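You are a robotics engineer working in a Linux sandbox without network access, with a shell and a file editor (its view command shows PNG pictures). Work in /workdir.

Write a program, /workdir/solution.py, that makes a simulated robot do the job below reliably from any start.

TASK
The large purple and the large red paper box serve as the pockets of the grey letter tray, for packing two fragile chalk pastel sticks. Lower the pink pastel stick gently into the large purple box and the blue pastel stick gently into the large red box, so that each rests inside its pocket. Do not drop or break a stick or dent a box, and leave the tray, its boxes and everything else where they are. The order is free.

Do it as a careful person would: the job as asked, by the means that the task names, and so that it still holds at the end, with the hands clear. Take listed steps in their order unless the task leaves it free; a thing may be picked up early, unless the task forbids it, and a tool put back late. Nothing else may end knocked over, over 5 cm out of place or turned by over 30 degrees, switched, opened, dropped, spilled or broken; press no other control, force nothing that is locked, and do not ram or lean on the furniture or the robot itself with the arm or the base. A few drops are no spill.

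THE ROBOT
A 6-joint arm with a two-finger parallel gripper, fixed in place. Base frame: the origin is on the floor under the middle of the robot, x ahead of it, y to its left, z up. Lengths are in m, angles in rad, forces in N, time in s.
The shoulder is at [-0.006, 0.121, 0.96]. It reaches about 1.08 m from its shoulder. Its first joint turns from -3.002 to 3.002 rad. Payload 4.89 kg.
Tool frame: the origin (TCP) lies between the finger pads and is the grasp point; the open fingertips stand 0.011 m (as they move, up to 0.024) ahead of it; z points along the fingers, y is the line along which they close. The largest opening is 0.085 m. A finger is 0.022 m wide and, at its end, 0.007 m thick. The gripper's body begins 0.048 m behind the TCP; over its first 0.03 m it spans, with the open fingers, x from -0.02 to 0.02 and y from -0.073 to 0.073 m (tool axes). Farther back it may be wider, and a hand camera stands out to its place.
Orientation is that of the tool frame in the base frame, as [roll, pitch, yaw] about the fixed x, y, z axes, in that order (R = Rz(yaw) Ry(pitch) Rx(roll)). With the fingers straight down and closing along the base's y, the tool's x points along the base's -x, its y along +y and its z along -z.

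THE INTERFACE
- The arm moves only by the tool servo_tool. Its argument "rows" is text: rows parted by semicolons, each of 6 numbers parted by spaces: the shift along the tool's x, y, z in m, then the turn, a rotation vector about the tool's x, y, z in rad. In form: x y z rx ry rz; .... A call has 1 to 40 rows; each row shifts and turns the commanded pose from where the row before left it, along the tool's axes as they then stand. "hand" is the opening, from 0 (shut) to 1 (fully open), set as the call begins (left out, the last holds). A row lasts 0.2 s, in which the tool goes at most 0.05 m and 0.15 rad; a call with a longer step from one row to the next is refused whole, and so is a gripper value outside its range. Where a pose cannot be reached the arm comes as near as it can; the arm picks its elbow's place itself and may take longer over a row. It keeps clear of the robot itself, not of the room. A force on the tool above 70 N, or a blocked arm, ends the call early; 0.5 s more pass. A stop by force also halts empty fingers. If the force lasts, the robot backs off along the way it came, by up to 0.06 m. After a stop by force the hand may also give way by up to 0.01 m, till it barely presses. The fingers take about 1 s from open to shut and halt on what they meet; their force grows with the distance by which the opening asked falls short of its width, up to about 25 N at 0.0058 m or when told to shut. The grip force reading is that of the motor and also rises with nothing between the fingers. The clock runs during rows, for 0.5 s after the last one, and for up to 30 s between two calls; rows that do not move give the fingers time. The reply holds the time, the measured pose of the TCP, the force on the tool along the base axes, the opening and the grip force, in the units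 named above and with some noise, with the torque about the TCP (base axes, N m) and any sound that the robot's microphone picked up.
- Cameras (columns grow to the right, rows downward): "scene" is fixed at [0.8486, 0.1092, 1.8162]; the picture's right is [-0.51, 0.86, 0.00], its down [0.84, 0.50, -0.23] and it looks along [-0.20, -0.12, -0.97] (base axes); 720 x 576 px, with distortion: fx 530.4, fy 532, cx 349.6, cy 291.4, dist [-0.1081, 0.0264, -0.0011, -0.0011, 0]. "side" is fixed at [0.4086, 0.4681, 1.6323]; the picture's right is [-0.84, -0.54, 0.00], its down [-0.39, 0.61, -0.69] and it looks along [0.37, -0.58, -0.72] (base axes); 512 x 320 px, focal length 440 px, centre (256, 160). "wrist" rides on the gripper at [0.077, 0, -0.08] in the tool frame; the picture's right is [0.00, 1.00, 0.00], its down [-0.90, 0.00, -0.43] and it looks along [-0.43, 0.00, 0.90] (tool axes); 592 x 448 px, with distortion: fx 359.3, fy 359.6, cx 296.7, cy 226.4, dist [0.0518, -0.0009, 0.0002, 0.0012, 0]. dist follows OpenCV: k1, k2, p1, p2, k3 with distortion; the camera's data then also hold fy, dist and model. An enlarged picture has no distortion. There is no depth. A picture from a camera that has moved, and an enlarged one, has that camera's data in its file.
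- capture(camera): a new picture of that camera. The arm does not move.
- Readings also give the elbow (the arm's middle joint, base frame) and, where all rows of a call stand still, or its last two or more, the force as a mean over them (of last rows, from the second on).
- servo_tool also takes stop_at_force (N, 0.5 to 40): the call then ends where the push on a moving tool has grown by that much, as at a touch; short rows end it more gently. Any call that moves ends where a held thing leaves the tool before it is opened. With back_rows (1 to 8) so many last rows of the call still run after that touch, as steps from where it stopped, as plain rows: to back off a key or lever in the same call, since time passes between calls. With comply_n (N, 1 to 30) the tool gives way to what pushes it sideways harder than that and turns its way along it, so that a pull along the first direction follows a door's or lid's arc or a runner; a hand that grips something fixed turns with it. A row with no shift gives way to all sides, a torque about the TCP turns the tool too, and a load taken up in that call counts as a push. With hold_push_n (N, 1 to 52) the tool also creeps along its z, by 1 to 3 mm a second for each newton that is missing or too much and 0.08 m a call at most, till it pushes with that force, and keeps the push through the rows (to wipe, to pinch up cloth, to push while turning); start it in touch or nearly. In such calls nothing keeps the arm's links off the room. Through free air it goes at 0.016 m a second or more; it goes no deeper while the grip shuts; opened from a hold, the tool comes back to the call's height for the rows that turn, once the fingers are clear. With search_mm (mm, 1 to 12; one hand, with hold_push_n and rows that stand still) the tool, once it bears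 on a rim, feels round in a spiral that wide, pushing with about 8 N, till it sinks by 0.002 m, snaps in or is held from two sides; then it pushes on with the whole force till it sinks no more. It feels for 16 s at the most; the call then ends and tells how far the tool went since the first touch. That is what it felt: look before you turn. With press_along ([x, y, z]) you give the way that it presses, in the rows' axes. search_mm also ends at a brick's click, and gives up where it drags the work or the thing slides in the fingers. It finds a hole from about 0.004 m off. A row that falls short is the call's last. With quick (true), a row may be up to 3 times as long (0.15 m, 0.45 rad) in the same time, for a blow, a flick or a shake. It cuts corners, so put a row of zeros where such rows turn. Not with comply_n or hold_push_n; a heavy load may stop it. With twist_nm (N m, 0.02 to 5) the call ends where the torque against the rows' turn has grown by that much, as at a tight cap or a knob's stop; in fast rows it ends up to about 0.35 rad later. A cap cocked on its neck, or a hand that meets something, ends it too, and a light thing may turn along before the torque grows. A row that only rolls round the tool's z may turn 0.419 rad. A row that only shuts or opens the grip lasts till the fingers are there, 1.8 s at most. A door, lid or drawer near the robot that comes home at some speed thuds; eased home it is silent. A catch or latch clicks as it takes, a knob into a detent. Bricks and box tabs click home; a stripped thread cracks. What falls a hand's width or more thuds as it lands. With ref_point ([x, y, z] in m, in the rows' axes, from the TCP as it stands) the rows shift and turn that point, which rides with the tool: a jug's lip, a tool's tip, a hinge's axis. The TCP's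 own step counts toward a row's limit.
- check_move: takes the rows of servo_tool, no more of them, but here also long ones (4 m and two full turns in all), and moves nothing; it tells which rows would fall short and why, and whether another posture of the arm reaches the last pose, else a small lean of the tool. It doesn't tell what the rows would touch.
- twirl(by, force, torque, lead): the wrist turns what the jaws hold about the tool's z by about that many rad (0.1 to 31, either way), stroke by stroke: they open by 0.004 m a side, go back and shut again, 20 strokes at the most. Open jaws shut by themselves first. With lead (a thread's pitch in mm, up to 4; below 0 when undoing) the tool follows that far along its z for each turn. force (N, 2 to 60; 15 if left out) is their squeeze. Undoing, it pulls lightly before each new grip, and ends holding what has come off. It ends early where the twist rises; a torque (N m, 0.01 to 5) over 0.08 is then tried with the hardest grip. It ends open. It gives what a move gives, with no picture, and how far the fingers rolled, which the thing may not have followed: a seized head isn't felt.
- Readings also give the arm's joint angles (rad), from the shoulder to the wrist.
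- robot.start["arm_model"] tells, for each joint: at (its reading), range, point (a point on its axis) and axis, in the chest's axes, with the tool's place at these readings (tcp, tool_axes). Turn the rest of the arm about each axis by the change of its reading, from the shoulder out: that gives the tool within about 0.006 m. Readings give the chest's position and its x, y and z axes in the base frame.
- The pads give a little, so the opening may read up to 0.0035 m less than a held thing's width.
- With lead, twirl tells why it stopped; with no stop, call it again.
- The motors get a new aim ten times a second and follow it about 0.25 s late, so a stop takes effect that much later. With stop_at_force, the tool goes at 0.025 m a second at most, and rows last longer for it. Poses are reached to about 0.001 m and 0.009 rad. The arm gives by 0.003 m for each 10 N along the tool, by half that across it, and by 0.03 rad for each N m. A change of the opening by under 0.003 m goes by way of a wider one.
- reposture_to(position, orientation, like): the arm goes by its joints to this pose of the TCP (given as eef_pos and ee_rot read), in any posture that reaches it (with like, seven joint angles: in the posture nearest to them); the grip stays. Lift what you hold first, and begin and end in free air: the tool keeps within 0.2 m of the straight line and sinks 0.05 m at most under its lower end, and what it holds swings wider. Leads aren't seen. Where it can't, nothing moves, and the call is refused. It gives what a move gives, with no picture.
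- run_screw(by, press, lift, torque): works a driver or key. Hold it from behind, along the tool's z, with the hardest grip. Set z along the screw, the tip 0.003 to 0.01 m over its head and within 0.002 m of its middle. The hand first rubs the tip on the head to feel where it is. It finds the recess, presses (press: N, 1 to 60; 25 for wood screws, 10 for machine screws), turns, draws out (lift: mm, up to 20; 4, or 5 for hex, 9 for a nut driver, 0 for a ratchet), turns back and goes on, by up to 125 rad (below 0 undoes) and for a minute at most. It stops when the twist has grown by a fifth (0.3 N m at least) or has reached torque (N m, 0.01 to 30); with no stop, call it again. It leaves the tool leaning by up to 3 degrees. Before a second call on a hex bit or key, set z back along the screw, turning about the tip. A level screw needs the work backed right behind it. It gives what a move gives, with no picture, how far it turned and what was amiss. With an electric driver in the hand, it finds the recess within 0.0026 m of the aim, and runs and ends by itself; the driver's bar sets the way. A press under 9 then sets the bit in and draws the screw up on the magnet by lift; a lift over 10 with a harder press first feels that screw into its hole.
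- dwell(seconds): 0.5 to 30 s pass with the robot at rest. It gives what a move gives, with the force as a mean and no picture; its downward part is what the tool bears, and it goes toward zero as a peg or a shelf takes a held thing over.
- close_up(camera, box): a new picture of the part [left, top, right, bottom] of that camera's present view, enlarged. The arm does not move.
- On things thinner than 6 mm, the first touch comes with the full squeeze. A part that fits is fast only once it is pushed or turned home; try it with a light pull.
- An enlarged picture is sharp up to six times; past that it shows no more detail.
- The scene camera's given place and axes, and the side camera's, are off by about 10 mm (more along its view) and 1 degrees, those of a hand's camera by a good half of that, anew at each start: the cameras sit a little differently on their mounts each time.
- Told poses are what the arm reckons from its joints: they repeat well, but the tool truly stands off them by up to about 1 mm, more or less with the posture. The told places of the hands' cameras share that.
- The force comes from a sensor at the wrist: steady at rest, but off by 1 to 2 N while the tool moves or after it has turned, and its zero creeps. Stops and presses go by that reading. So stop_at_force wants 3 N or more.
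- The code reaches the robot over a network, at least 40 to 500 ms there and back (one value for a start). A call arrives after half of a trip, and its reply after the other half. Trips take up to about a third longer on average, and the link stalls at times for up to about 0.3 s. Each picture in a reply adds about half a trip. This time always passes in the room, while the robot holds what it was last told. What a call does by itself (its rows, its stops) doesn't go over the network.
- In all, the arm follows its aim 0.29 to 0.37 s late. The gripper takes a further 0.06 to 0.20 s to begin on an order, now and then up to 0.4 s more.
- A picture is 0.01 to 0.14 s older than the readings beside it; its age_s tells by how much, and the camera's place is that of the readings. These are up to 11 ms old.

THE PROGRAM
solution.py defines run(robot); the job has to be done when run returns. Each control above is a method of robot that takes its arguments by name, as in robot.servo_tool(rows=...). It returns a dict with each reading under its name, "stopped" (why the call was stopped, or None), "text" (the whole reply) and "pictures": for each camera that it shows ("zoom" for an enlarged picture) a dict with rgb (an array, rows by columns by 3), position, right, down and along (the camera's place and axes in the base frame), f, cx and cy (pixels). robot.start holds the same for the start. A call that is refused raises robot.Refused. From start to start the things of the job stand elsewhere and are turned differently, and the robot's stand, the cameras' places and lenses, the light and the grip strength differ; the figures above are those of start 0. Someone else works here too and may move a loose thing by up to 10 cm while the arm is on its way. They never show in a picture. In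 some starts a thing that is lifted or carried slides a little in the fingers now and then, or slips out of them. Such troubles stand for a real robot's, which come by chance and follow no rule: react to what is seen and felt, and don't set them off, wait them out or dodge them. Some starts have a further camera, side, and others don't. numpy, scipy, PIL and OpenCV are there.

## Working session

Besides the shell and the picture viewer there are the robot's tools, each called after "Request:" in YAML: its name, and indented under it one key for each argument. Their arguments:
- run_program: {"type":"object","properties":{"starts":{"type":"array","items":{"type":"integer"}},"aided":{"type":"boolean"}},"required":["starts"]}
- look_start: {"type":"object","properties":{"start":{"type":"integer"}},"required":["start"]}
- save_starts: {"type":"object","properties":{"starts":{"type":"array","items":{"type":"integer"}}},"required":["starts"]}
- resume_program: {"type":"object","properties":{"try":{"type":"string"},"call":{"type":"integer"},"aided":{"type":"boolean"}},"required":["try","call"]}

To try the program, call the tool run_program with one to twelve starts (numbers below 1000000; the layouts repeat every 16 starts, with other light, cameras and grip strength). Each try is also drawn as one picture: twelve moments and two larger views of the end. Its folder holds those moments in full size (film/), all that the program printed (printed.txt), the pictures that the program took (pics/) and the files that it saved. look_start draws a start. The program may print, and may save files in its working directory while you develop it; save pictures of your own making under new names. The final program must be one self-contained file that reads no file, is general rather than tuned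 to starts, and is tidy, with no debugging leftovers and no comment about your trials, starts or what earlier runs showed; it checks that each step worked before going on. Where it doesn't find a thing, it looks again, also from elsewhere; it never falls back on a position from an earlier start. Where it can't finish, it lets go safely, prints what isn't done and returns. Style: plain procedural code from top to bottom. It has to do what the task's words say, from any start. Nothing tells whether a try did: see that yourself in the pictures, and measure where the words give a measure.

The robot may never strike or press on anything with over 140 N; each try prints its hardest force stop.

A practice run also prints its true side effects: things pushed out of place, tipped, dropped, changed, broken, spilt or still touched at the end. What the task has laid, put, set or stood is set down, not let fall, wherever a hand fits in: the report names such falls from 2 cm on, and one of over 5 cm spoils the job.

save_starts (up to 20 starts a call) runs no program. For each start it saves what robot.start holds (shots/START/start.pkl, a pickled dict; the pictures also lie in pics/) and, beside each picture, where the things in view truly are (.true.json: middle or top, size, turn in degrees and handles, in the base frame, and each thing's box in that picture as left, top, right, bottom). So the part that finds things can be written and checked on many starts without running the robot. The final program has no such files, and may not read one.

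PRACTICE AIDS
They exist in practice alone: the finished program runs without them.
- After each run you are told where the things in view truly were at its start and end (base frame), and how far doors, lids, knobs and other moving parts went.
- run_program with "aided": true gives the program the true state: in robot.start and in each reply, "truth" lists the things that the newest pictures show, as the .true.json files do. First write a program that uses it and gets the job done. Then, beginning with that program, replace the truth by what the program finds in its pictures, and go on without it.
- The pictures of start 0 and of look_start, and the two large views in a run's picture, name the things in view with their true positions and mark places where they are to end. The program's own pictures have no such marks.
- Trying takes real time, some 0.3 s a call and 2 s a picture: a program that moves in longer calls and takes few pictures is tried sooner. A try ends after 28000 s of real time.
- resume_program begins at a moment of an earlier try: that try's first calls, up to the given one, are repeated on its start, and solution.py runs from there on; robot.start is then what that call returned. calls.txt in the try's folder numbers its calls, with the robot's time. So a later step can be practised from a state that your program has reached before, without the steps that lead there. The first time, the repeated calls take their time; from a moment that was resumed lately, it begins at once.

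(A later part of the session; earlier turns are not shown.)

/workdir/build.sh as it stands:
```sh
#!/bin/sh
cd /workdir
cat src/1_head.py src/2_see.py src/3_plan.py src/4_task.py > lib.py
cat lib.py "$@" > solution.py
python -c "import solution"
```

Request:
run_program:
  starts: [58,59,62,63,65,66,73,75]
  aided: true

```text
start 58: the program ran to its end; ended at 278 s after 108 calls; force stops 0; side effects: none; picture: runs/016_start58/film.png
truly, at the start (base frame, m): pink pastel stick middle [0.98, -0.218, 0.755], turned 40.0 degrees; purple large paper box middle [0.89, 0.03, 0.772], turned -90.0 degrees; blue pastel stick middle [0.817, -0.186, 0.755], turned -94.0 degrees; red large paper box middle [0.89, 0.17, 0.772], turned -90.0 degrees
truly, at the end (base frame, m): pink pastel stick middle [0.89, 0.03, 0.76], turned 45.0 degrees; purple large paper box middle [0.89, 0.03, 0.772], turned -90.0 degrees; blue pastel stick middle [0.891, 0.173, 0.76], turned -90.0 degrees; red large paper box middle [0.892, 0.175, 0.772], turned -90.0 degrees
truly, parts that move: ink pad lid turns from 0 (shut) to 180 (open) degrees: 180 at the start, 180 to 180 on the way, 180 at the end
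Done: the blue stick lies in the red box.
Done: the pink stick lies in the purple box.

start 59: the program ran to its end; ended at 184 s after 75 calls; force stops 0; side effects: none; picture: runs/016_start59/film.png
truly, at the start (base frame, m): pink pastel stick middle [1.014, -0.066, 0.755], turned -151.0 degrees; purple large paper box middle [0.84, 0.08, 0.772], turned -90.0 degrees; blue pastel stick middle [0.831, -0.152, 0.755], turned -127.0 degrees; red large paper box middle [0.84, 0.22, 0.772], turned -90.0 degrees
truly, at the end (base frame, m): pink pastel stick middle [0.84, 0.079, 0.76], turned -91.0 degrees; purple large paper box middle [0.84, 0.08, 0.772], turned -90.0 degrees; blue pastel stick middle [0.84, 0.221, 0.76], turned -90.0 degrees; red large paper box middle [0.84, 0.22, 0.772], turned -90.0 degrees
Done: the blue stick lies in the red box.
Done: the pink stick lies in the purple box.

start 62: the program ran to its end; ended at 403 s after 172 calls; force stops 0; side effects: none; picture: runs/016_start62/film.png
truly, at the start (base frame, m): pink pastel stick middle [0.675, 0.585, 0.755], turned 163.0 degrees; purple large paper box middle [0.467, 0.509, 0.772], turned -45.0 degrees; blue pastel stick middle [0.761, 0.488, 0.755], turned 42.0 degrees; red large paper box middle [0.368, 0.608, 0.772], turned -45.0 degrees
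truly, at the end (base frame, m): pink pastel stick middle [0.466, 0.509, 0.76], turned 136.0 degrees; purple large paper box middle [0.467, 0.509, 0.772], turned -45.0 degrees; blue pastel stick middle [0.366, 0.612, 0.76], turned 135.0 degrees; red large paper box middle [0.368, 0.607, 0.772], turned -45.0 degrees
truly, parts that move: ink pad lid turns from 0 (shut) to 180 (open) degrees: 180 at the start, 180 to 180 on the way, 180 at the end
Done: the blue stick lies in the red box.
Done: the pink stick lies in the purple box.

start 63: the program ran to its end; ended at 199 s after 80 calls; force stops 0; side effects: none; picture: runs/016_start63/film.png
truly, at the start (base frame, m): pink pastel stick middle [0.819, -0.298, 0.755], turned -45.0 degrees; purple large paper box middle [0.94, -0.02, 0.772], turned -90.0 degrees; blue pastel stick middle [0.93, -0.307, 0.755], turned 121.0 degrees; red large paper box middle [0.94, 0.12, 0.772], turned -90.0 degrees
truly, at the end (base frame, m): pink pastel stick middle [0.939, -0.019, 0.76], turned -90.0 degrees; purple large paper box middle [0.94, -0.02, 0.772], turned -90.0 degrees; blue pastel stick middle [0.939, 0.119, 0.76], turned -90.0 degrees; red large paper box middle [0.94, 0.12, 0.772], turned -90.0 degrees
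Done: the blue stick lies in the red box.
Done: the pink stick lies in the purple box.

start 65: the program ran to its end; ended at 192 s after 80 calls; force stops 0; side effects: none; picture: runs/016_start65/film.png
truly, at the start (base frame, m): pink pastel stick middle [0.889, -0.241, 0.755], turned -121.0 degrees; purple large paper box middle [0.94, 0.03, 0.772], turned -90.0 degrees; blue pastel stick middle [0.959, -0.154, 0.755], turned 37.0 degrees; red large paper box middle [0.94, 0.17, 0.772], turned -90.0 degrees
truly, at the end (base frame, m): pink pastel stick middle [0.94, 0.029, 0.76], turned -90.0 degrees; purple large paper box middle [0.94, 0.03, 0.772], turned -90.0 degrees; blue pastel stick middle [0.94, 0.17, 0.76], turned 91.0 degrees; red large paper box middle [0.94, 0.17, 0.772], turned -90.0 degrees
Done: the blue stick lies in the red box.
Done: the pink stick lies in the purple box.

start 66: the program ran to its end; ended at 194 s after 77 calls; force stops 0; side effects: none; picture: runs/016_start66/film.png
truly, at the start (base frame, m): pink pastel stick middle [0.835, -0.38, 0.755], turned -63.0 degrees; purple large paper box middle [0.84, -0.02, 0.772], turned -90.0 degrees; blue pastel stick middle [0.852, -0.449, 0.755], turned 166.0 degrees; red large paper box middle [0.84, 0.12, 0.772], turned -90.0 degrees
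truly, at the end (base frame, m): pink pastel stick middle [0.841, -0.021, 0.76], turned -89.0 degrees; purple large paper box middle [0.84, -0.02, 0.772], turned -90.0 degrees; blue pastel stick middle [0.841, 0.121, 0.76], turned -91.0 degrees; red large paper box middle [0.84, 0.12, 0.772], turned -90.0 degrees
Done: the blue stick lies in the red box.
Done: the pink stick lies in the purple box.

start 73: the program ran to its end; ended at 354 s after 140 calls; force stops 0; side effects: none; picture: runs/016_start73/film.png
truly, at the start (base frame, m): pink pastel stick middle [0.901, -0.353, 0.755], turned -68.0 degrees; purple large paper box middle [0.89, 0.08, 0.772], turned -90.0 degrees; blue pastel stick middle [0.879, -0.242, 0.755], turned -58.0 degrees; red large paper box middle [0.89, 0.22, 0.772], turned -90.0 degrees
truly, at the end (base frame, m): pink pastel stick middle [0.889, 0.08, 0.76], turned -45.0 degrees; purple large paper box middle [0.89, 0.08, 0.772], turned -90.0 degrees; blue pastel stick middle [0.889, 0.22, 0.76], turned 135.0 degrees; red large paper box middle [0.89, 0.22, 0.772], turned -90.0 degrees
truly, parts that move: ink pad lid turns from 0 (shut) to 180 (open) degrees: 180 at the start, 180 to 180 on the way, 180 at the end
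Done: the blue stick lies in the red box.
Done: the pink stick lies in the purple box.

start 75: the program ran to its end; ended at 284 s after 113 calls; force stops 0; side effects: none; picture: runs/016_start75/film.png
truly, at the start (base frame, m): pink pastel stick middle [1.014, -0.066, 0.755], turned -151.0 degrees; purple large paper box middle [0.84, 0.08, 0.772], turned -90.0 degrees; blue pastel stick middle [0.831, -0.152, 0.755], turned -127.0 degrees; red large paper box middle [0.84, 0.22, 0.772], turned -90.0 degrees
truly, at the end (base frame, m): pink pastel stick middle [0.84, 0.079, 0.76], turned -135.0 degrees; purple large paper box middle [0.84, 0.08, 0.772], turned -90.0 degrees; blue pastel stick middle [0.84, 0.221, 0.76], turned -89.0 degrees; red large paper box middle [0.84, 0.22, 0.772], turned -90.0 degrees
Done: the blue stick lies in the red box.
Done: the pink stick lies in the purple box.
```

```bash
cd /workdir && ./build.sh; python sumt.py 'runs/016*' | cut -c1-600
```

```text
016_start58 c c C | blue f6.1 INJECT pitch 0.69 roll 0.12 h(-3.7,29.2,21.0) h(-3.9,29.6,20.7) low z32.2 F2.9 | pink f5.7 INJECT pitch -0.68 roll 0.24 hNONE low z29.1 F2.83 ASIDE c c C | pink f15.9 h(-0.6,22.3,-0.8) h(-1.0,23.0,-0.3) low z27.1 F2.11
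016_start59 c c C miss | blue f7.8 INJECT pitch 0.60 roll -0.00 h(-3.5,27.9,33.9) h(-3.7,28.1,33.5) low z30.1 F1.36 | pink f7.6 INJECT pitch -0.50 roll 0.12 h(3.1,29.9,-29.7) h(2.9,30.2,-29.5) low z31.6 F0.55
016_start62 c c C FUMBLE FUMBLE FUMBLE FUMBLE #71 STOP stopped in row 4: the held thing left the tool; the com FUMBLE | pink f5.1 INJECT pitch 0.50 roll 0.12 h(-2.9,29.7,26.5) h(-3.2,30.4,28.4) low z32.4 F1.65 c c C FUMBLE FUMBLE | blue f5.0 INJECT pitch -0.39 roll 0.24 h(13.6,22.8,-26.6) h(13.8,21.5,-28.2) low z35.0 F1.79
016_start63 c c C | blue f6.4 INJECT pitch -0.50 roll 0.00 h(2.1,28.4,-29.7) h(2.0,28.6,-29.6) h(1.8,28.9,-29.4) low z31.3 F2.5 | pink f6.7 INJECT pitch -0.60 roll 0.00 h(2.2,28.0,-35.1) h(1.8,28.5,-35.2) low z30.0 F1.81
016_start65 c c C | blue f8.2 INJECT pitch -0.40 roll -0.12 h(1.8,28.5,-23.7) h(1.7,28.6,-23.8) low z31.9 F1.57 miss | pink f10.7 INJECT pitch -0.60 roll -0.00 h(1.6,28.1,-35.0) h(1.6,28.1,-35.0) low z30.4 F1.26
016_start66 c c C miss | blue f9.9 INJECT pitch -0.50 roll 0.12 h(3.1,29.1,-29.6) h(3.3,28.8,-29.8) low z32.3 F1.72 | pink f10.4 INJECT pitch -0.58 roll -0.24 h(4.6,30.3,-35.0) h(4.7,29.9,-35.4) low z33.7 F2.58
016_start73 c c C miss | blue f5.8 INJECT pitch -0.58 roll 0.24 h(5.6,30.3,-35.4) #29 STOP stopped in row 5: the held thing left the tool; the com c c C | blue f7.5 h(13.6,17.5,-15.2) h(13.5,17.6,-15.2) low z25.8 F2.33 FUMBLE | pink f19.1 INJECT pitch -0.68 roll -0.24 h(12.9,25.0,-41.0) #95 STOP stopped in row 7: the held thing left the tool; the com c c C | pink f9.6 h(-0.9,24.4,-6.6) h(-1.4,25.1,-6.0) low z28.1 F2.73
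016_start75 c c C miss | blue f21.5 INJECT pitch -0.60 roll -0.12 h(3.7,29.2,-35.5) h(3.7,29.3,-35.5) low z32.9 F1.04 | pink f22.1 INJECT pitch -0.69 roll 0.12 h(3.7,29.5,-40.4) NOROUTE low z25.5 F2.4 ASIDE c c C | pink f8.7 h(-0.1,22.6,-1.1) h(-0.7,23.6,-0.2) low z27.4 F1.95
```

```bash
cd /workdir && cat build.sh && wc -l src/* solution.py && cat src/1_head.py src/2_see.py
```

```text
#!/bin/sh
cd /workdir
cat src/1_head.py src/2_see.py src/3_plan.py src/4_task.py > lib.py
cat lib.py "$@" > solution.py
python -c "import solution"
  120 src/1_head.py
  326 src/2_see.py
  260 src/3_plan.py
  299 src/4_task.py
   40 src/9_dev.py
   19 src/9_drop.py
   14 src/9_lean.py
 1005 solution.py
 2083 total
"""Lower two chalk pastel sticks into the paper boxes of a letter tray.

A fixed camera finds the things roughly. The wrist camera, calibrated on the
boxes and on the finger pads, finds them exactly: each thing is a block of
known size whose outline is fitted to its patch of colour. A pose is a pair
(position, rotation matrix) in the base frame; a block is (pose, size).
"""
import itertools

import cv2
import numpy as np
from scipy.ndimage import map_coordinates
from scipy.optimize import least_squares
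from scipy.spatial.transform import Rotation

# The things. The far pocket comes first, so no stick is carried over another.
POCKET = {"blue": "red", "pink": "purple"}
STICK = {"blue": np.array([0.052, 0.01, 0.01]), "pink": np.array([0.06, 0.01, 0.01])}
STICK_HALF = 0.005
BOX = np.array([0.074, 0.074, 0.0352])
CARD = 0.001
TRAY = np.array([0.345, 0.255, 0.065])
TRAY_FLOOR, TRAY_WALL, TRAY_LIP, TRAY_POST = 0.004, 0.005, 0.018, 0.032

# Colours as (log red/green, log blue/green) from the tray's grey, and their spread.
COLOUR = {"pink": (0.21, 0.095, 0.115), "blue": (-0.235, 0.155, 0.125),
          "purple": (0.28, 0.65, 0.36), "red": (1.3, -0.05, 0.62)}

# The hand.
FULL_OPEN = 0.085
PAD = np.array([0.022, 0.007, 0.0375])
PAD_FACE = 0.0206  # width of a pad's black facing
APPROACH_OPEN, NARROW_OPEN = 0.023, 0.017
GRIP_OPEN = 0.0078  # about 2 mm under a stick's width: a full squeeze crushes chalk
TIP_GAP = 0.0025  # how far the fingertips stay above what a stick lies on

# The arm: where its first two axes cross, its wrist's offsets and its limits.
ARM_ROOT = np.array([0.06, 0.0, 0.96])
HAND_LENGTH, WRIST_LINK, WRIST_SIDE = 0.242, 0.1, 0.134
MAX_STRETCH, MAX_TWIST = 0.81, 2.7
NEAREST, FARTHEST = 0.4, 1.15

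# Heights (m), mean speeds (m/s) and forces (N).
HOVER, LIFT, CARRY = 0.1, 0.03, BOX[2] + 0.011
FAST, SLOW, CREEP = 0.15, 0.07, 0.007
BUMP, TOUCH = 3.5, 1.0
ROUNDS, ATTEMPTS = 2, 5

UP = np.array([0.0, 0.0, 1.0])
DOWN = np.diag([-1.0, 1.0, -1.0])
CORNERS = np.array(list(itertools.product((-0.5, 0.5), repeat=3)))


# ---------------------------------------------------------------- geometry

def turn(vector):
    return Rotation.from_rotvec(vector).as_matrix()


def turn_of(rotation):
    return Rotation.from_matrix(rotation).as_rotvec()


def unit(vector):
    return vector / np.linalg.norm(vector)


def apart(a, b):
    """The level distance between two points."""
    return np.hypot(a[0] - b[0], a[1] - b[1])


def bearing(vector):
    return np.arctan2(vector[1], vector[0])


def compose(a, b):
    return a[0] + a[1] @ b[0], a[1] @ b[1]


def invert(pose):
    return -pose[1].T @ pose[0], pose[1].T


def shifted(pose, shift):
    return pose[0] + shift, pose[1]


def lying(x, y, z, yaw, tilt=0.0):
    return np.array([x, y, z]), turn([0, 0, yaw]) @ turn([0, tilt, 0])


def corners(block):
    (position, rotation), size = block
    return position + (CORNERS * size) @ rotation.T


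def part(pose, middle, size):
    """A block given along the axes of a pose."""
    return shifted(pose, pose[1] @ np.array(middle, float)), np.array(size, float)


def tip_ahead(opening):
    """How far the fingertips, which swing on a link, stand ahead of the TCP."""
    return np.sqrt(0.0575 ** 2 - (opening / 2 - 0.0057) ** 2) - 0.0329


def finger_blocks(tool, opening):
    """The two pads, then their backs and the links above them."""
    tip, blocks = tip_ahead(opening), []
    for width, inner, outer, low, high in ((PAD[0], 0, PAD[1], 0, PAD[2]),
                                           (0.016, 0.004, 0.016, 0.005, 0.04),
                                           (0.028, 0, 0.033, 0.039, 0.056),
                                           (0.04, 0, 0.045, 0.056, 0.072)):
        for side in (-1, 1):
            middle = [0, side * (opening + inner + outer) / 2, tip - (low + high) / 2]
            blocks.append(part(tool, middle, [width, outer - inner, high - low]))
    return blocks


# ---------------------------------------------------------------- pictures

def make_view(picture, grey=(0.0, 0.0)):
    rgb = np.asarray(picture["rgb"], np.float32)
    log = np.log(cv2.GaussianBlur(rgb, (0, 0), 0.8) + 8)
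    axes = np.column_stack([picture["right"], picture["down"], picture["along"]])
    return {"rgb": rgb,
            "hue": log[..., ::2] - log[..., 1:2] - np.float32(grey),
            "lens": np.array([[picture["f"], 0, picture["cx"] - 0.5],
                              [0, picture.get("fy", picture["f"]), picture["cy"] - 0.5],
                              [0, 0, 1]]),
            "dist": np.array(picture.get("dist", np.zeros(5)), float),
            "pose": (np.array(picture["position"], float), Rotation.from_matrix(axes).as_matrix()),
            "hidden": np.zeros(rgb.shape[:2], bool)}


def straighten(view, pixels):
    """Pixels as points of the ideal picture plane at distance 1."""
    if not len(pixels):
        return np.zeros((0, 2))
    pixels = np.asarray(pixels, float).reshape(-1, 1, 2)
    return cv2.undistortPoints(pixels, view["lens"], view["dist"])[:, 0]


def on_level(view, points, z):
    """Where the rays through points of the ideal picture plane reach height z."""
    position, rotation = view["pose"]
    rays = np.column_stack([points, np.ones(len(points))]) @ rotation.T
    return position + rays * (z - position[2]) / np.minimum(rays[:, 2:], -1e-3)


def outline(camera, block):
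    """A block's convex outline on the ideal picture plane."""
    local = (corners(block) - camera[0]) @ camera[1]
    points = local[:, :2] / np.maximum(local[:, 2:], 0.01)
    return points[cv2.convexHull(np.float32(points), returnPoints=False)[:, 0]]


def off_outline(camera, block, points):
    """How far points of the ideal picture plane lie outside a block's outline."""
    polygon = outline(camera, block)
    sides = np.roll(polygon, -1, axis=0) - polygon
    normals = sides[:, ::-1] * [1, -1] / (np.linalg.norm(sides, axis=1)[:, None] + 1e-12)
    return (points @ normals.T - (polygon * normals).sum(1)).max(1)


def silhouette(view, blocks):
    mask = np.zeros(view["hidden"].shape, np.uint8)
    for block in blocks:
        polygon = np.clip(outline(view["pose"], block), -2, 2)
        rays = np.column_stack([polygon, np.ones(len(polygon))])
        pixels = cv2.projectPoints(rays, np.zeros(3), np.zeros(3), view["lens"], view["dist"])[0]
        cv2.fillPoly(mask, [np.int32(np.round(pixels * 16))], 1, shift=4)
    return mask > 0


def grown(mask, by):
    return cv2.dilate(np.uint8(mask), np.ones((2 * by + 1, 2 * by + 1), np.uint8)) > 0


def borders(mask):
    return cv2.findContours(np.uint8(mask), cv2.RETR_EXTERNAL, cv2.CHAIN_APPROX_NONE)[0]


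def patches(view, colour):
    """The connected patches of a colour as masks without holes, largest first."""
    a, b, spread = COLOUR[colour]
    mask = np.hypot(view["hue"][..., 0] - a, view["hue"][..., 1] - b) < spread
    mask = cv2.morphologyEx(np.uint8(mask), cv2.MORPH_OPEN,
                            cv2.getStructuringElement(cv2.MORPH_CROSS, (3, 3)))
    _, labels, stats, _ = cv2.connectedComponentsWithStats(mask)
    order = 1 + np.argsort(-stats[1:, cv2.CC_STAT_AREA])[:25]
    return [cv2.fillPoly(np.zeros_like(mask), borders(labels == i), 1) > 0
            for i in order if stats[i, cv2.CC_STAT_AREA] >= 25]


def patch_points(view, patch):
    return straighten(view, np.argwhere(patch)[:, ::-1])


def hue_around(view, patch):
    return np.median(view["hue"][grown(patch, 12) & ~grown(patch, 4)], axis=0)


def rim(view, patch, facing=None):
    """A patch's free edge, to a fraction of a pixel, on the ideal picture plane."""
    pixels = np.concatenate([np.zeros((0, 1, 2), int), *borders(patch)])[:, 0]
    u, v = pixels.T
    down, right = np.gradient(cv2.GaussianBlur(np.float32(patch), (0, 0), 1.5))
    normals = -np.column_stack([right[v, u], down[v, u]])
    normals /= np.linalg.norm(normals, axis=1)[:, None] + 1e-9
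    rows, columns = patch.shape
    keep = ~view["hidden"][v, u] & (u > 3) & (v > 3) & (u < columns - 4) & (v < rows - 4)
    if facing is not None:
        keep &= normals @ facing > 0.7
    pixels, normals = pixels[keep], normals[keep]
    steps = np.arange(-1.75, 3.3, 0.5)
    across = pixels[:, None] + normals[:, None] * steps[:, None]
    profile = np.stack([map_coordinates(view["rgb"][..., c], [across[..., 1], across[..., 0]],
                                        order=1) for c in range(3)], axis=-1)
    weight = (np.diff(profile, axis=1) ** 2).sum(-1) ** 2 + 1e-6
    offset = weight @ (steps[1:] - 0.25) / weight.sum(1)
    return straighten(view, pixels + normals * offset[:, None])


def fit(misses, guess, spread, nudges=()):
    """The values near the guess that make the misses (in pixels) smallest.

    The search begins at the guess, and once more to either side of it for each nudge.
    """
    guess, spread = np.array(guess, float), np.array(spread, float)

    def residuals(x, soft):
        miss = misses(guess + x * spread)
        return np.concatenate([0.4 * miss / (1 + (miss / soft) ** 2) ** 0.35, x])

    results = []
    for x in [0 * guess] + [side * np.array(n) / spread for n in nudges for side in (-1, 1)]:
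        for soft in (8.0, 1.0):
            result = least_squares(residuals, x, args=(soft,), method="lm", max_nfev=40 * len(x))
            x = result.x
        results.append(result)
    return guess + min(results, key=lambda result: result.cost).x * spread


def much_better(misses, other_misses):
    return np.abs(misses).mean() < 0.6 * np.abs(other_misses).mean() - 0.1


def likeness(view, patch, block):
    """The overlap, 0 to 1, of a patch with what would be seen of a block."""
    drawn, free = silhouette(view, [block]), ~view["hidden"]
    return max((drawn & seen & free).sum() / max(((drawn | seen) & free).sum(), 30)
               for seen in (patch, grown(patch, 1)))


# ---------------------------------------------------------------- finding things

def box_block(x, y, yaw, foot):
    return lying(x, y, foot + BOX[2] / 2, yaw), BOX


def rough_place(view, patch, z):
    """Middle, direction, length and width of a patch laid on height z."""
    points = on_level(view, patch_points(view, patch), z)[:, :2]
    (x, y), (length, width), angle = cv2.minAreaRect(np.float32(points))
    if length < width:
        length, width, angle = width, length, angle + 90
    return x, y, np.radians(angle), length, width


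def fit_box(view, patch, foot, foot_spread):
    edge, focal = rim(view, patch), view["lens"][0, 0]
    x, y, yaw, _, _ = rough_place(view, patch, foot + BOX[2] / 2)
    values = fit(lambda v: focal * off_outline(view["pose"], box_block(*v), edge),
                 [x, y, yaw, foot], [0.1, 0.1, 1.0, foot_spread])
    return box_block(*values)


def find_pockets(picture):
    """The red and the purple box that stand side by side on grey, and that grey."""
    raw = make_view(picture)
    for red in patches(raw, "red")[:5]:
        grey = hue_around(raw, red)
        if np.linalg.norm(grey) > 0.35 or red.sum() < 250:
            continue
        view = make_view(picture, grey)
        ray = view["pose"][1] @ np.append(patch_points(view, red).mean(0), 1)
        depth = 1.12 * BOX[0] * view["lens"][0, 0] / np.sqrt(red.sum())
        red_box = fit_box(view, red, view["pose"][0][2] + depth * ray[2] - BOX[2] / 2, 0.2)
        if likeness(view, red, red_box) < 0.8:
            continue
        for purple in patches(view, "purple")[:5]:
            if np.linalg.norm(hue_around(view, purple)) > 0.07:
                continue
            purple_box = fit_box(view, purple, red_box[0][0][2] - BOX[2] / 2, 0.01)
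            if (likeness(view, purple, purple_box) > 0.8
                    and apart(purple_box[0][0], red_box[0][0]) < TRAY[0] - BOX[0]):
                return {"red": red_box[0], "purple": purple_box[0]}, grey
    return None, None


def patch_of(view, colour, block, margin):
    """All of a colour that shows where a block is expected."""
    region = grown(silhouette(view, [block]), margin)
    found = [p for p in patches(view, colour) if (p & region).sum() > 0.5 * p.sum()]
    return np.any([np.zeros_like(region), *found], axis=0)


def find_box(view, colour, before):
    """A box's pose in a wrist view, or None."""
    foot = before[0][2] - BOX[2] / 2
    for patch in [patch_of(view, colour, (before, BOX), 15)] + patches(view, colour)[:2]:
        if len(rim(view, patch)) > 150:
            block = fit_box(view, patch, foot, 1e-4)
            if likeness(view, patch, block) > 0.75:
                return block[0]
    return None


def find_stick(view, colour, floor_at):
    """The pose of a stick that lies about, or None. floor_at gives the height under a point."""
    size, camera, focal = STICK[colour], view["pose"], view["lens"][0, 0]
    best, best_score = None, 0.0
    for patch in patches(view, colour):
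        z = floor_at(camera[0]) + STICK_HALF
        z = floor_at(rough_place(view, patch, z)) + STICK_HALF
        x, y, yaw, length, width = rough_place(view, patch, z)
        edge = rim(view, patch)
        if not (0.6 < length / size[0] < 1.7 and 0.004 < width < 0.026 and len(edge) > 20
                and NEAREST < apart((x, y), ARM_ROOT) < FARTHEST):
            continue

        def misses(values):
            return focal * off_outline(camera, (lying(*values), size), edge)

        unseen = (size[0] - length) / 2 * np.array([np.cos(yaw), np.sin(yaw), 0, 0, 0])
        values = fit(misses, [x, y, z, yaw, 0], [0.02, 0.02, 1e-5, 0.5, 1e-4], [unseen])
        pixel = np.linalg.norm(values[:3] - camera[0]) / focal
        if pixel < 0.001:  # near enough to tell whether it is propped up on something
            nearer = values + np.append(0.012 * unit(camera[0] - values[:3]), [0, 0])
            propped = fit(misses, nearer, [0.02, 0.02, 0.015, 0.5, 0.5], [[0, 0, 0, 0, 0.6]])
            if propped[2] > z + 0.003 and much_better(misses(propped), misses(values)):
                values = propped
        tint = np.percentile(np.linalg.norm(view["hue"][patch] - COLOUR[colour][:2], axis=1), 15)
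        score = likeness(view, patch, (lying(*values), size))
        if score > 0.75 - 140 * pixel and tint < 0.09 and score - 3 * tint > best_score:
            best, best_score = lying(*values), score - 3 * tint
    return best


def find_held_stick(view, colour, expected):
    """The pose in the tool frame of a stick between the pads, or None."""
    size, focal = STICK[colour], view["lens"][0, 0]
    camera = compose(invert(view["tool"]), view["pose"])
    reach = part(view["tool"], [0, 0, expected[0][2]], [1.6 * size[0], size[1], 0.025])
    patch = patch_of(view, colour, reach, 6)
    edge = rim(view, patch)
    if len(edge) < 30:
        return None

    def held(values):
        x, y, z, pitch = values
        return expected[0] + [x, y, z], turn([0, pitch, 0]) @ expected[1]

    def misses(values):
        return focal * off_outline(camera, (held(values), size), edge)

    kept = fit(misses, np.zeros(4), [0.005, 0.0005, 0.0015, 0.05])
    slid = fit(misses, np.zeros(4), [0.02, 0.0005, 0.003, 0.4], [[0.012, 0, 0, 0], [0, 0, 0, 0.4]])
    pose = held(slid if much_better(misses(slid), misses(kept)) else kept)
    return pose if likeness(view, patch, (compose(view["tool"], pose), size)) > 0.7 else None


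def pad_points(view, black, region, side):
    """The points of a pad's end and of its far edge, given which pixels count as black."""
    labels = cv2.connectedComponents(np.uint8(grown(~grown(~black, 2), 2)))[1]
    finger = np.isin(labels, 1 + np.flatnonzero(np.bincount(labels[region])[1:] > 1500))
    filled = np.maximum.accumulate((finger & region)[:, ::side], axis=1)[:, ::side]
    points = rim(view, filled, facing=[-side, 0])
    below_top = points[:, 1] - points[:, 1].min(initial=1.0)
    return points[np.abs(below_top - 0.05) < 0.035], points[np.abs(below_top - 0.22) < 0.06]


def crookedness(edges):
    return sum(np.linalg.eigvalsh(np.cov(edge.T))[0] if len(edge) > 15 else 1 for edge in edges)


def pad_edges(views):
    """The end and the far edge of each wide open pad's black face.

    Each is given as two of its points in the tool frame and its points in the picture.
    The brightest of all views is taken at each pixel, so that only the fingers stay dark.
    """
    view = dict(views[0], rgb=np.max([v["rgb"] for v in views], axis=0))
    view["hidden"] = np.zeros_like(view["hidden"])
    light = cv2.GaussianBlur(view["rgb"].mean(-1), (0, 0), 1.0)
    edges = []
    for pad, side in zip(finger_blocks(view["tool"], FULL_OPEN), (-1, 1)):
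        region = grown(silhouette(view, [pad]), 50)
        dark, bright = np.percentile(light[region], [15, 50])
        end, far = min((pad_points(view, light < dark + share * (bright - dark), region, side)
                        for share in (0.17, 0.25, 0.35, 0.5)), key=crookedness)
        corner = np.array([-PAD_FACE / 2, side * FULL_OPEN / 2, tip_ahead(FULL_OPEN)])
        edges += [([corner, corner + [0.02, 0, 0]], end), ([corner, corner - [0, 0, 0.02]], far)]
    return edges


def off_line(camera, ends, points):
    """How far points of the ideal picture plane lie from a line in space."""
    line = np.cross(*((np.array(ends) - camera[0]) @ camera[1]))
    return (points @ line[:2] + line[2]) / np.linalg.norm(line[:2])


def calibrate(views):
    """The wrist camera's true pose on the hand and the boxes' poses, or None twice."""
    useful = [view for view in views if view["boxes"]][-3:]
    if len(useful) < 3:
        return None, None
    mount = compose(invert(useful[0]["tool"]), useful[0]["pose"])
    focal, boxes = useful[0]["lens"][0, 0], useful[0]["boxes"]
    pads = pad_edges(views)
    sights = [(view["tool"], colour, rim(view, patch_of(view, colour, (pose, BOX), 5))[::3])
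              for view in useful for colour, pose in view["boxes"].items()]

    def unpack(v):
        return ((mount[0] + v[:3], turn(v[3:6]) @ mount[1]),
                {"red": box_block(*v[6:9], v[12]), "purple": box_block(*v[9:12], v[12])})

    def groups(values):
        camera, blocks = unpack(values)
        return ([focal * off_line(camera, ends, points) for ends, points in pads]
                + [focal * off_outline(compose(tool, camera), blocks[colour], points)
                   for tool, colour, points in sights])

    guess = [0] * 6
    for colour in ("red", "purple"):
        guess += [*boxes[colour][0][:2], bearing(boxes[colour][1][:, 0])]
    values = fit(lambda v: np.concatenate(groups(v)), guess + [boxes["red"][0][2] - BOX[2] / 2],
                 [0.006] * 3 + [0.012] * 3 + [0.03, 0.03, 0.3] * 2 + [0.03])
    if any(len(miss) < 10 or np.median(np.abs(miss)) > 1.5 for miss in groups(values)):
        return None, None
    camera, blocks = unpack(values)
    return camera, {colour: block[0] for colour, block in blocks.items()}
```

```bash
cd /workdir && cat src/3_plan.py
```

```text
# ---------------------------------------------------------------- planning

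def posture(tool):
    """How far the arm stretches for a tool pose, and how far its last joint is twisted."""
    along, heading = tool[1][:, 2], -tool[1][:, 0]
    wrist = tool[0] - HAND_LENGTH * along - ARM_ROOT
    swing = bearing(wrist) - np.arcsin(min(WRIST_SIDE / np.hypot(*wrist[:2]), 1))
    sideways = np.array([-np.sin(swing), np.cos(swing), 0])
    link = unit(np.cross(along, sideways))
    return (np.linalg.norm(wrist - WRIST_LINK * link - WRIST_SIDE * sideways),
            np.arctan2(heading @ np.cross(link, along), heading @ link))


def reachable(tool):
    stretch, twist = posture(tool)
    return stretch < MAX_STRETCH and abs(twist) < MAX_TWIST


def way(start, goal, speed):
    """Poses, one a row, that ease along a straight line and keep the last joint in its range."""
    first, last = posture(start)[1], posture(goal)[1]
    plain = start[1] @ turn(first * UP)
    shift, change = goal[0] - start[0], turn_of(plain.T @ goal[1] @ turn(last * UP))
    count = 1 + int(max(np.linalg.norm(shift) / (0.2 * speed),
                        (np.linalg.norm(change) + abs(last - first)) / 0.09))
    return [(start[0] + share * shift,
             plain @ turn(share * change) @ turn(-(first + share * (last - first)) * UP))
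            for share in (1 - np.cos(np.linspace(0, np.pi, count + 1)[1:])) / 2]


def viewpoint(place, distance, twist):
    """A tool pose that shows a place to the wrist camera, leaning no more than reach asks for."""
    outward = place - ARM_ROOT
    upright = turn((bearing(outward) + twist) * UP) @ DOWN
    for lean in np.arange(0, 0.8, 0.04):
        rotation = turn(lean * unit(np.cross(outward, UP))) @ upright
        tool = place + rotation @ [0.45 * (distance - 0.13), 0, -distance], rotation
        if reachable(tool):
            return tool
    return None


def lookouts():
    """High tool poses round the robot's front. Each also clears another part of the fixed views."""
    return [compose((ARM_ROOT, turn(angle * UP)), (np.array([0.5, 0, 0.14]), DOWN))
            for angle in (0.0, 0.6, 1.2, -0.6)]


def within(pose, size, point):
    return all(np.abs((point[:2] - pose[0][:2]) @ pose[1][:2, :2]) < size[:2] / 2)


def floor_at(job, point):
    return job["table"] + within(job["tray"], TRAY, point) * (TRAY_FLOOR + CARD)


def before_tray(job, distance):
    """A place on the tray's middle line, beyond its open end."""
    return job["tray"][0] + job["tray"][1][:, 0] * (TRAY[0] / 2 + distance)


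def walls(pose, size, thickness):
    """The four walls of an open box, the one at the end of its x axis first."""
    return [part(pose, side * axis * (size - thickness) / 2, size - axis * (size - thickness))
            for axis in np.eye(3)[:2] for side in (1, -1)]


def obstacles(job, colour):
    """What must not be touched while the stick of this colour is handled."""
    (front, _), *blocks = walls(job["tray"], TRAY, TRAY_WALL)
    blocks.append(part(front, [0, 0, (TRAY_LIP - TRAY[2]) / 2], [TRAY_WALL, TRAY[1], TRAY_LIP]))
    for side in (-1, 1):
        blocks.append(part(front, [0, side * (TRAY[1] - TRAY_POST) / 2, 0],
                           [TRAY_WALL, TRAY_POST, TRAY[2]]))
    for box in job["boxes"].values():
        blocks += walls(box, BOX, CARD)
    return blocks + [(pose, STICK[other]) for other, pose in job["sticks"].items()
                     if other != colour]


def hand_blocks(tool, opening):
    camera = compose(tool, (np.array([0.077, 0, -0.08]), turn([0, -0.445, 0])))
    return finger_blocks(tool, opening) + [part(tool, [0, 0, -0.063], [0.04, 0.146, 0.03]),
                                           part(tool, [0, 0, -0.178], [0.09, 0.13, 0.2]),
                                           part(camera, [0, 0, -0.012], [0.06, 0.06, 0.045])]


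def clearance(blocks, others):
    """The narrowest gap between two sets of blocks, by their separating axes."""
    middles = [np.array([pose[0] for pose, _ in group]) for group in (blocks, others)]
    halves = [np.array([(pose[1] * size / 2).T for pose, size in group])
              for group in (blocks, others)]
    edges = np.concatenate(np.broadcast_arrays(halves[0][:, None], halves[1][None]), axis=2)
    first, second = np.triu_indices(6, 1)
    axes = np.cross(edges[:, :, first], edges[:, :, second])
    axes /= np.linalg.norm(axes, axis=-1, keepdims=True) + 1e-15
    distance = np.abs(axes @ (middles[0][:, None] - middles[1])[..., None])[..., 0]
    return (distance - np.abs(axes @ edges.swapaxes(2, 3)).sum(-1)).max(-1).min()


def moving_blocks(job, colour, tool, opening):
    load = [(compose(tool, job["held"]), STICK[colour])] if job["held"] else []
    return hand_blocks(tool, opening) + load


def ground_gap(job, colour):
    """How far the held stick hangs above the floor under it."""
    stick = compose(job["aim"], job["held"])
    return corners((stick, STICK[colour]))[:, 2].min() - floor_at(job, stick[0])


def ranked(job, colour, options):
    """Of (cost, tool pose, opening) options, those that can be reached from above, best first."""
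    around, twist, usable = obstacles(job, colour), posture(job["aim"])[1], []
    for cost, tool, opening in options:
        if not (reachable(tool) and reachable(shifted(tool, HOVER * UP))):
            continue
        blocks = moving_blocks(job, colour, tool, opening)
        lowest = min(corners(block)[:, 2].min() for block in blocks)
        gap = clearance(blocks, around)
        if gap > 0.002 and lowest > floor_at(job, tool[0]) - 0.001:
            cost += 120 * max(0.012 - gap, 0) + 0.1 * abs(posture(tool)[1] - twist)
            usable.append((cost, tool, opening))
    return sorted(usable, key=lambda option: option[0])


def grasps(stick, favourite):
    """The options for pinching a stick; favourite is the place along it that costs least."""
    options = []
    for flip, roll, pitch, along, opening in itertools.product(
            (0, np.pi), np.linspace(-0.24, 0.24, 5), np.linspace(-0.7, 0.7, 15),
            np.linspace(-0.02, 0.02, 5), (APPROACH_OPEN, NARROW_OPEN)):
        corner = PAD[0] / 2 * abs(np.sin(pitch)) + (opening / 2 + PAD[1]) * abs(np.sin(roll))
        tips = compose((stick[0], stick[1] @ turn(flip * UP) @ DOWN @ turn([roll, 0, 0])),
                       ([along, 0, STICK_HALF - TIP_GAP - corner], turn([0, pitch, 0])))
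        cost = (2 * abs(pitch) + 8 * abs(roll) + 40 * abs(along * np.cos(flip) - favourite)
                + 30 * (APPROACH_OPEN - opening))
        options.append((cost, shifted(tips, -tip_ahead(opening) * tips[1][:, 2]), opening))
    return options


def layings(job, place, yaw):
    """The options for laying the held stick flat at a place."""
    middle = np.array([place[0], place[1], floor_at(job, place) + STICK_HALF])
    options = []
    for eighth, along, tilt in itertools.product(range(8), np.linspace(-0.012, 0.012, 7),
                                                 (0, -0.06, 0.06)):
        stick = compose((middle, turn((yaw + eighth * np.pi / 4) * UP) @ DOWN),
                        ([along, 0, -0.03 * abs(tilt)], turn([0, tilt, 0])))
        options.append((20 * abs(along) + 15 * abs(tilt),
                        compose(stick, invert(job["held"])), NARROW_OPEN))
    return options


def pocket_layings(job, colour):
    box = job["boxes"][POCKET[colour]]
    return layings(job, box[0], bearing(box[1][:, 0]))


def as_held(tool, stick):
    """A stick's pose in the tool frame once the pads have closed on it."""
    (x, _, z), rotation = compose(invert(tool), stick)
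    return np.array([x, 0, z]), turn([0, np.arctan(-rotation[2, 0] / rotation[0, 0]), 0])


def choose_grasp(job, colour):
    """The best grasp and its opening, if possible one that also suits the pocket, or None."""
    stick, favourite = job["sticks"][colour], (0, 0.01, -0.01, 0.02, -0.02)[job["fumbles"] % 5]
    choice = [option[1:] for option in ranked(job, colour, grasps(stick, favourite))]
    for grasp, opening in choice[:100]:
        holding = dict(job, held=as_held(grasp, stick))
        if ranked(holding, colour, pocket_layings(holding, colour)):
            return grasp, opening
    return choice[0] if choice else None


def waypoints(job, colour, start, goal):
    """The places to pass: the tray's open end, and beside the other stick's box, not over it."""
    tray, places = job["tray"], [start[:2], goal[:2]]
    if within(tray, TRAY, start) != within(tray, TRAY, goal):
        places.insert(1, before_tray(job, 0.03)[:2])
    wrong = next(box[0][:2] for name, box in job["boxes"].items() if name != POCKET[colour])
    beside = min((wrong + side * 0.08 * tray[1][:2, 1] for side in (-1, 1)),
                 key=lambda place: apart(place, tray[0]) + 0.1 * apart(place, ARM_ROOT))
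    for index, (a, b) in enumerate(zip(places, places[1:])):
        distances = [apart(place, wrong) for place in np.linspace(a, b, 30)]
        if min(distances) < 0.045 < min(distances[0], distances[-1]):
            places.insert(index + 1, beside)
            break
    return places[1:]


def route(job, colour, options):
    """A low and clear way for the held stick to above the best of the options, or None."""
    around, start = obstacles(job, colour), job["aim"]
    for _, goal, _ in ranked(job, colour, options)[:12]:
        height = goal[0][2] + CARRY
        there = apart(start[0], goal[0]) < 0.02
        lift = height - start[0][2] if there else max(LIFT - ground_gap(job, colour), 0)
        stops = [shifted(start, lift * UP)]
        stops += [(np.append(place, height), goal[1])
                  for place in waypoints(job, colour, start[0], goal[0])]
        for extra in np.arange(0, 0.055, 0.01):
            raised = [shifted(stop, max(stops[0][0][2] + extra - stop[0][2], 0) * UP)
                      for stop in stops]
            poses = [pose for a, b in zip(raised, raised[1:]) for pose in way(a, b, SLOW)]
            if all(reachable(pose)
                   and clearance(moving_blocks(job, colour, pose, 2 * STICK_HALF), around) > 0.008
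                   for pose in poses):
                return way(start, raised[0], SLOW / 2) + poses
    return None


# ---------------------------------------------------------------- moving

def measured(job):
    return (np.array(job["now"]["eef_pos"], float),
            Rotation.from_euler("xyz", job["now"]["ee_rot"]).as_matrix())


def follow(job, poses, **options):
    """Send the tool through poses and let it settle. False if it was stopped on the way."""
    rows = []
    for before, pose in zip([job["aim"]] + poses, poses):
        shift, rotation = compose(invert(before), pose)
        rows.append(" ".join(f"{value:.6f}" for value in (*shift, *turn_of(rotation))))
    rows += ["0 0 0 0 0 0"] * 3
    for first in range(0, len(rows), 40):
        job["now"] = job["robot"].servo_tool(rows="; ".join(rows[first:first + 40]), **options)
        if job["now"]["stopped"]:
            job["aim"] = measured(job)
            return False
    # Rows count from the commanded pose, so half of each miss is made up for by the next move.
    job["aim"] = shifted(poses[-1], (measured(job)[0] - poses[-1][0]) / 2)
    return True


def move(job, goal, speed, **options):
    return follow(job, way(job["aim"], goal, speed), **options)


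def set_hand(job, opening):
    follow(job, [job["aim"]], hand=opening / FULL_OPEN)


def grip_signs(job):
    """Whether the fingers stand a stick's width apart, and whether they press on something."""
    return 0.009 < job["now"]["grip_width"] < 0.015, job["now"]["finger_force"] > 1.5


def rise(job):
    """Straight up, until the hand is well above the tray."""
    lack = job["table"] + HOVER + 0.02 - job["aim"][0][2]
    return lack < 0.005 or move(job, shifted(job["aim"], lack * UP), SLOW / 2)


def travel(job, goal, **options):
    return goal is not None and rise(job) and move(job, goal, FAST, **options)
```

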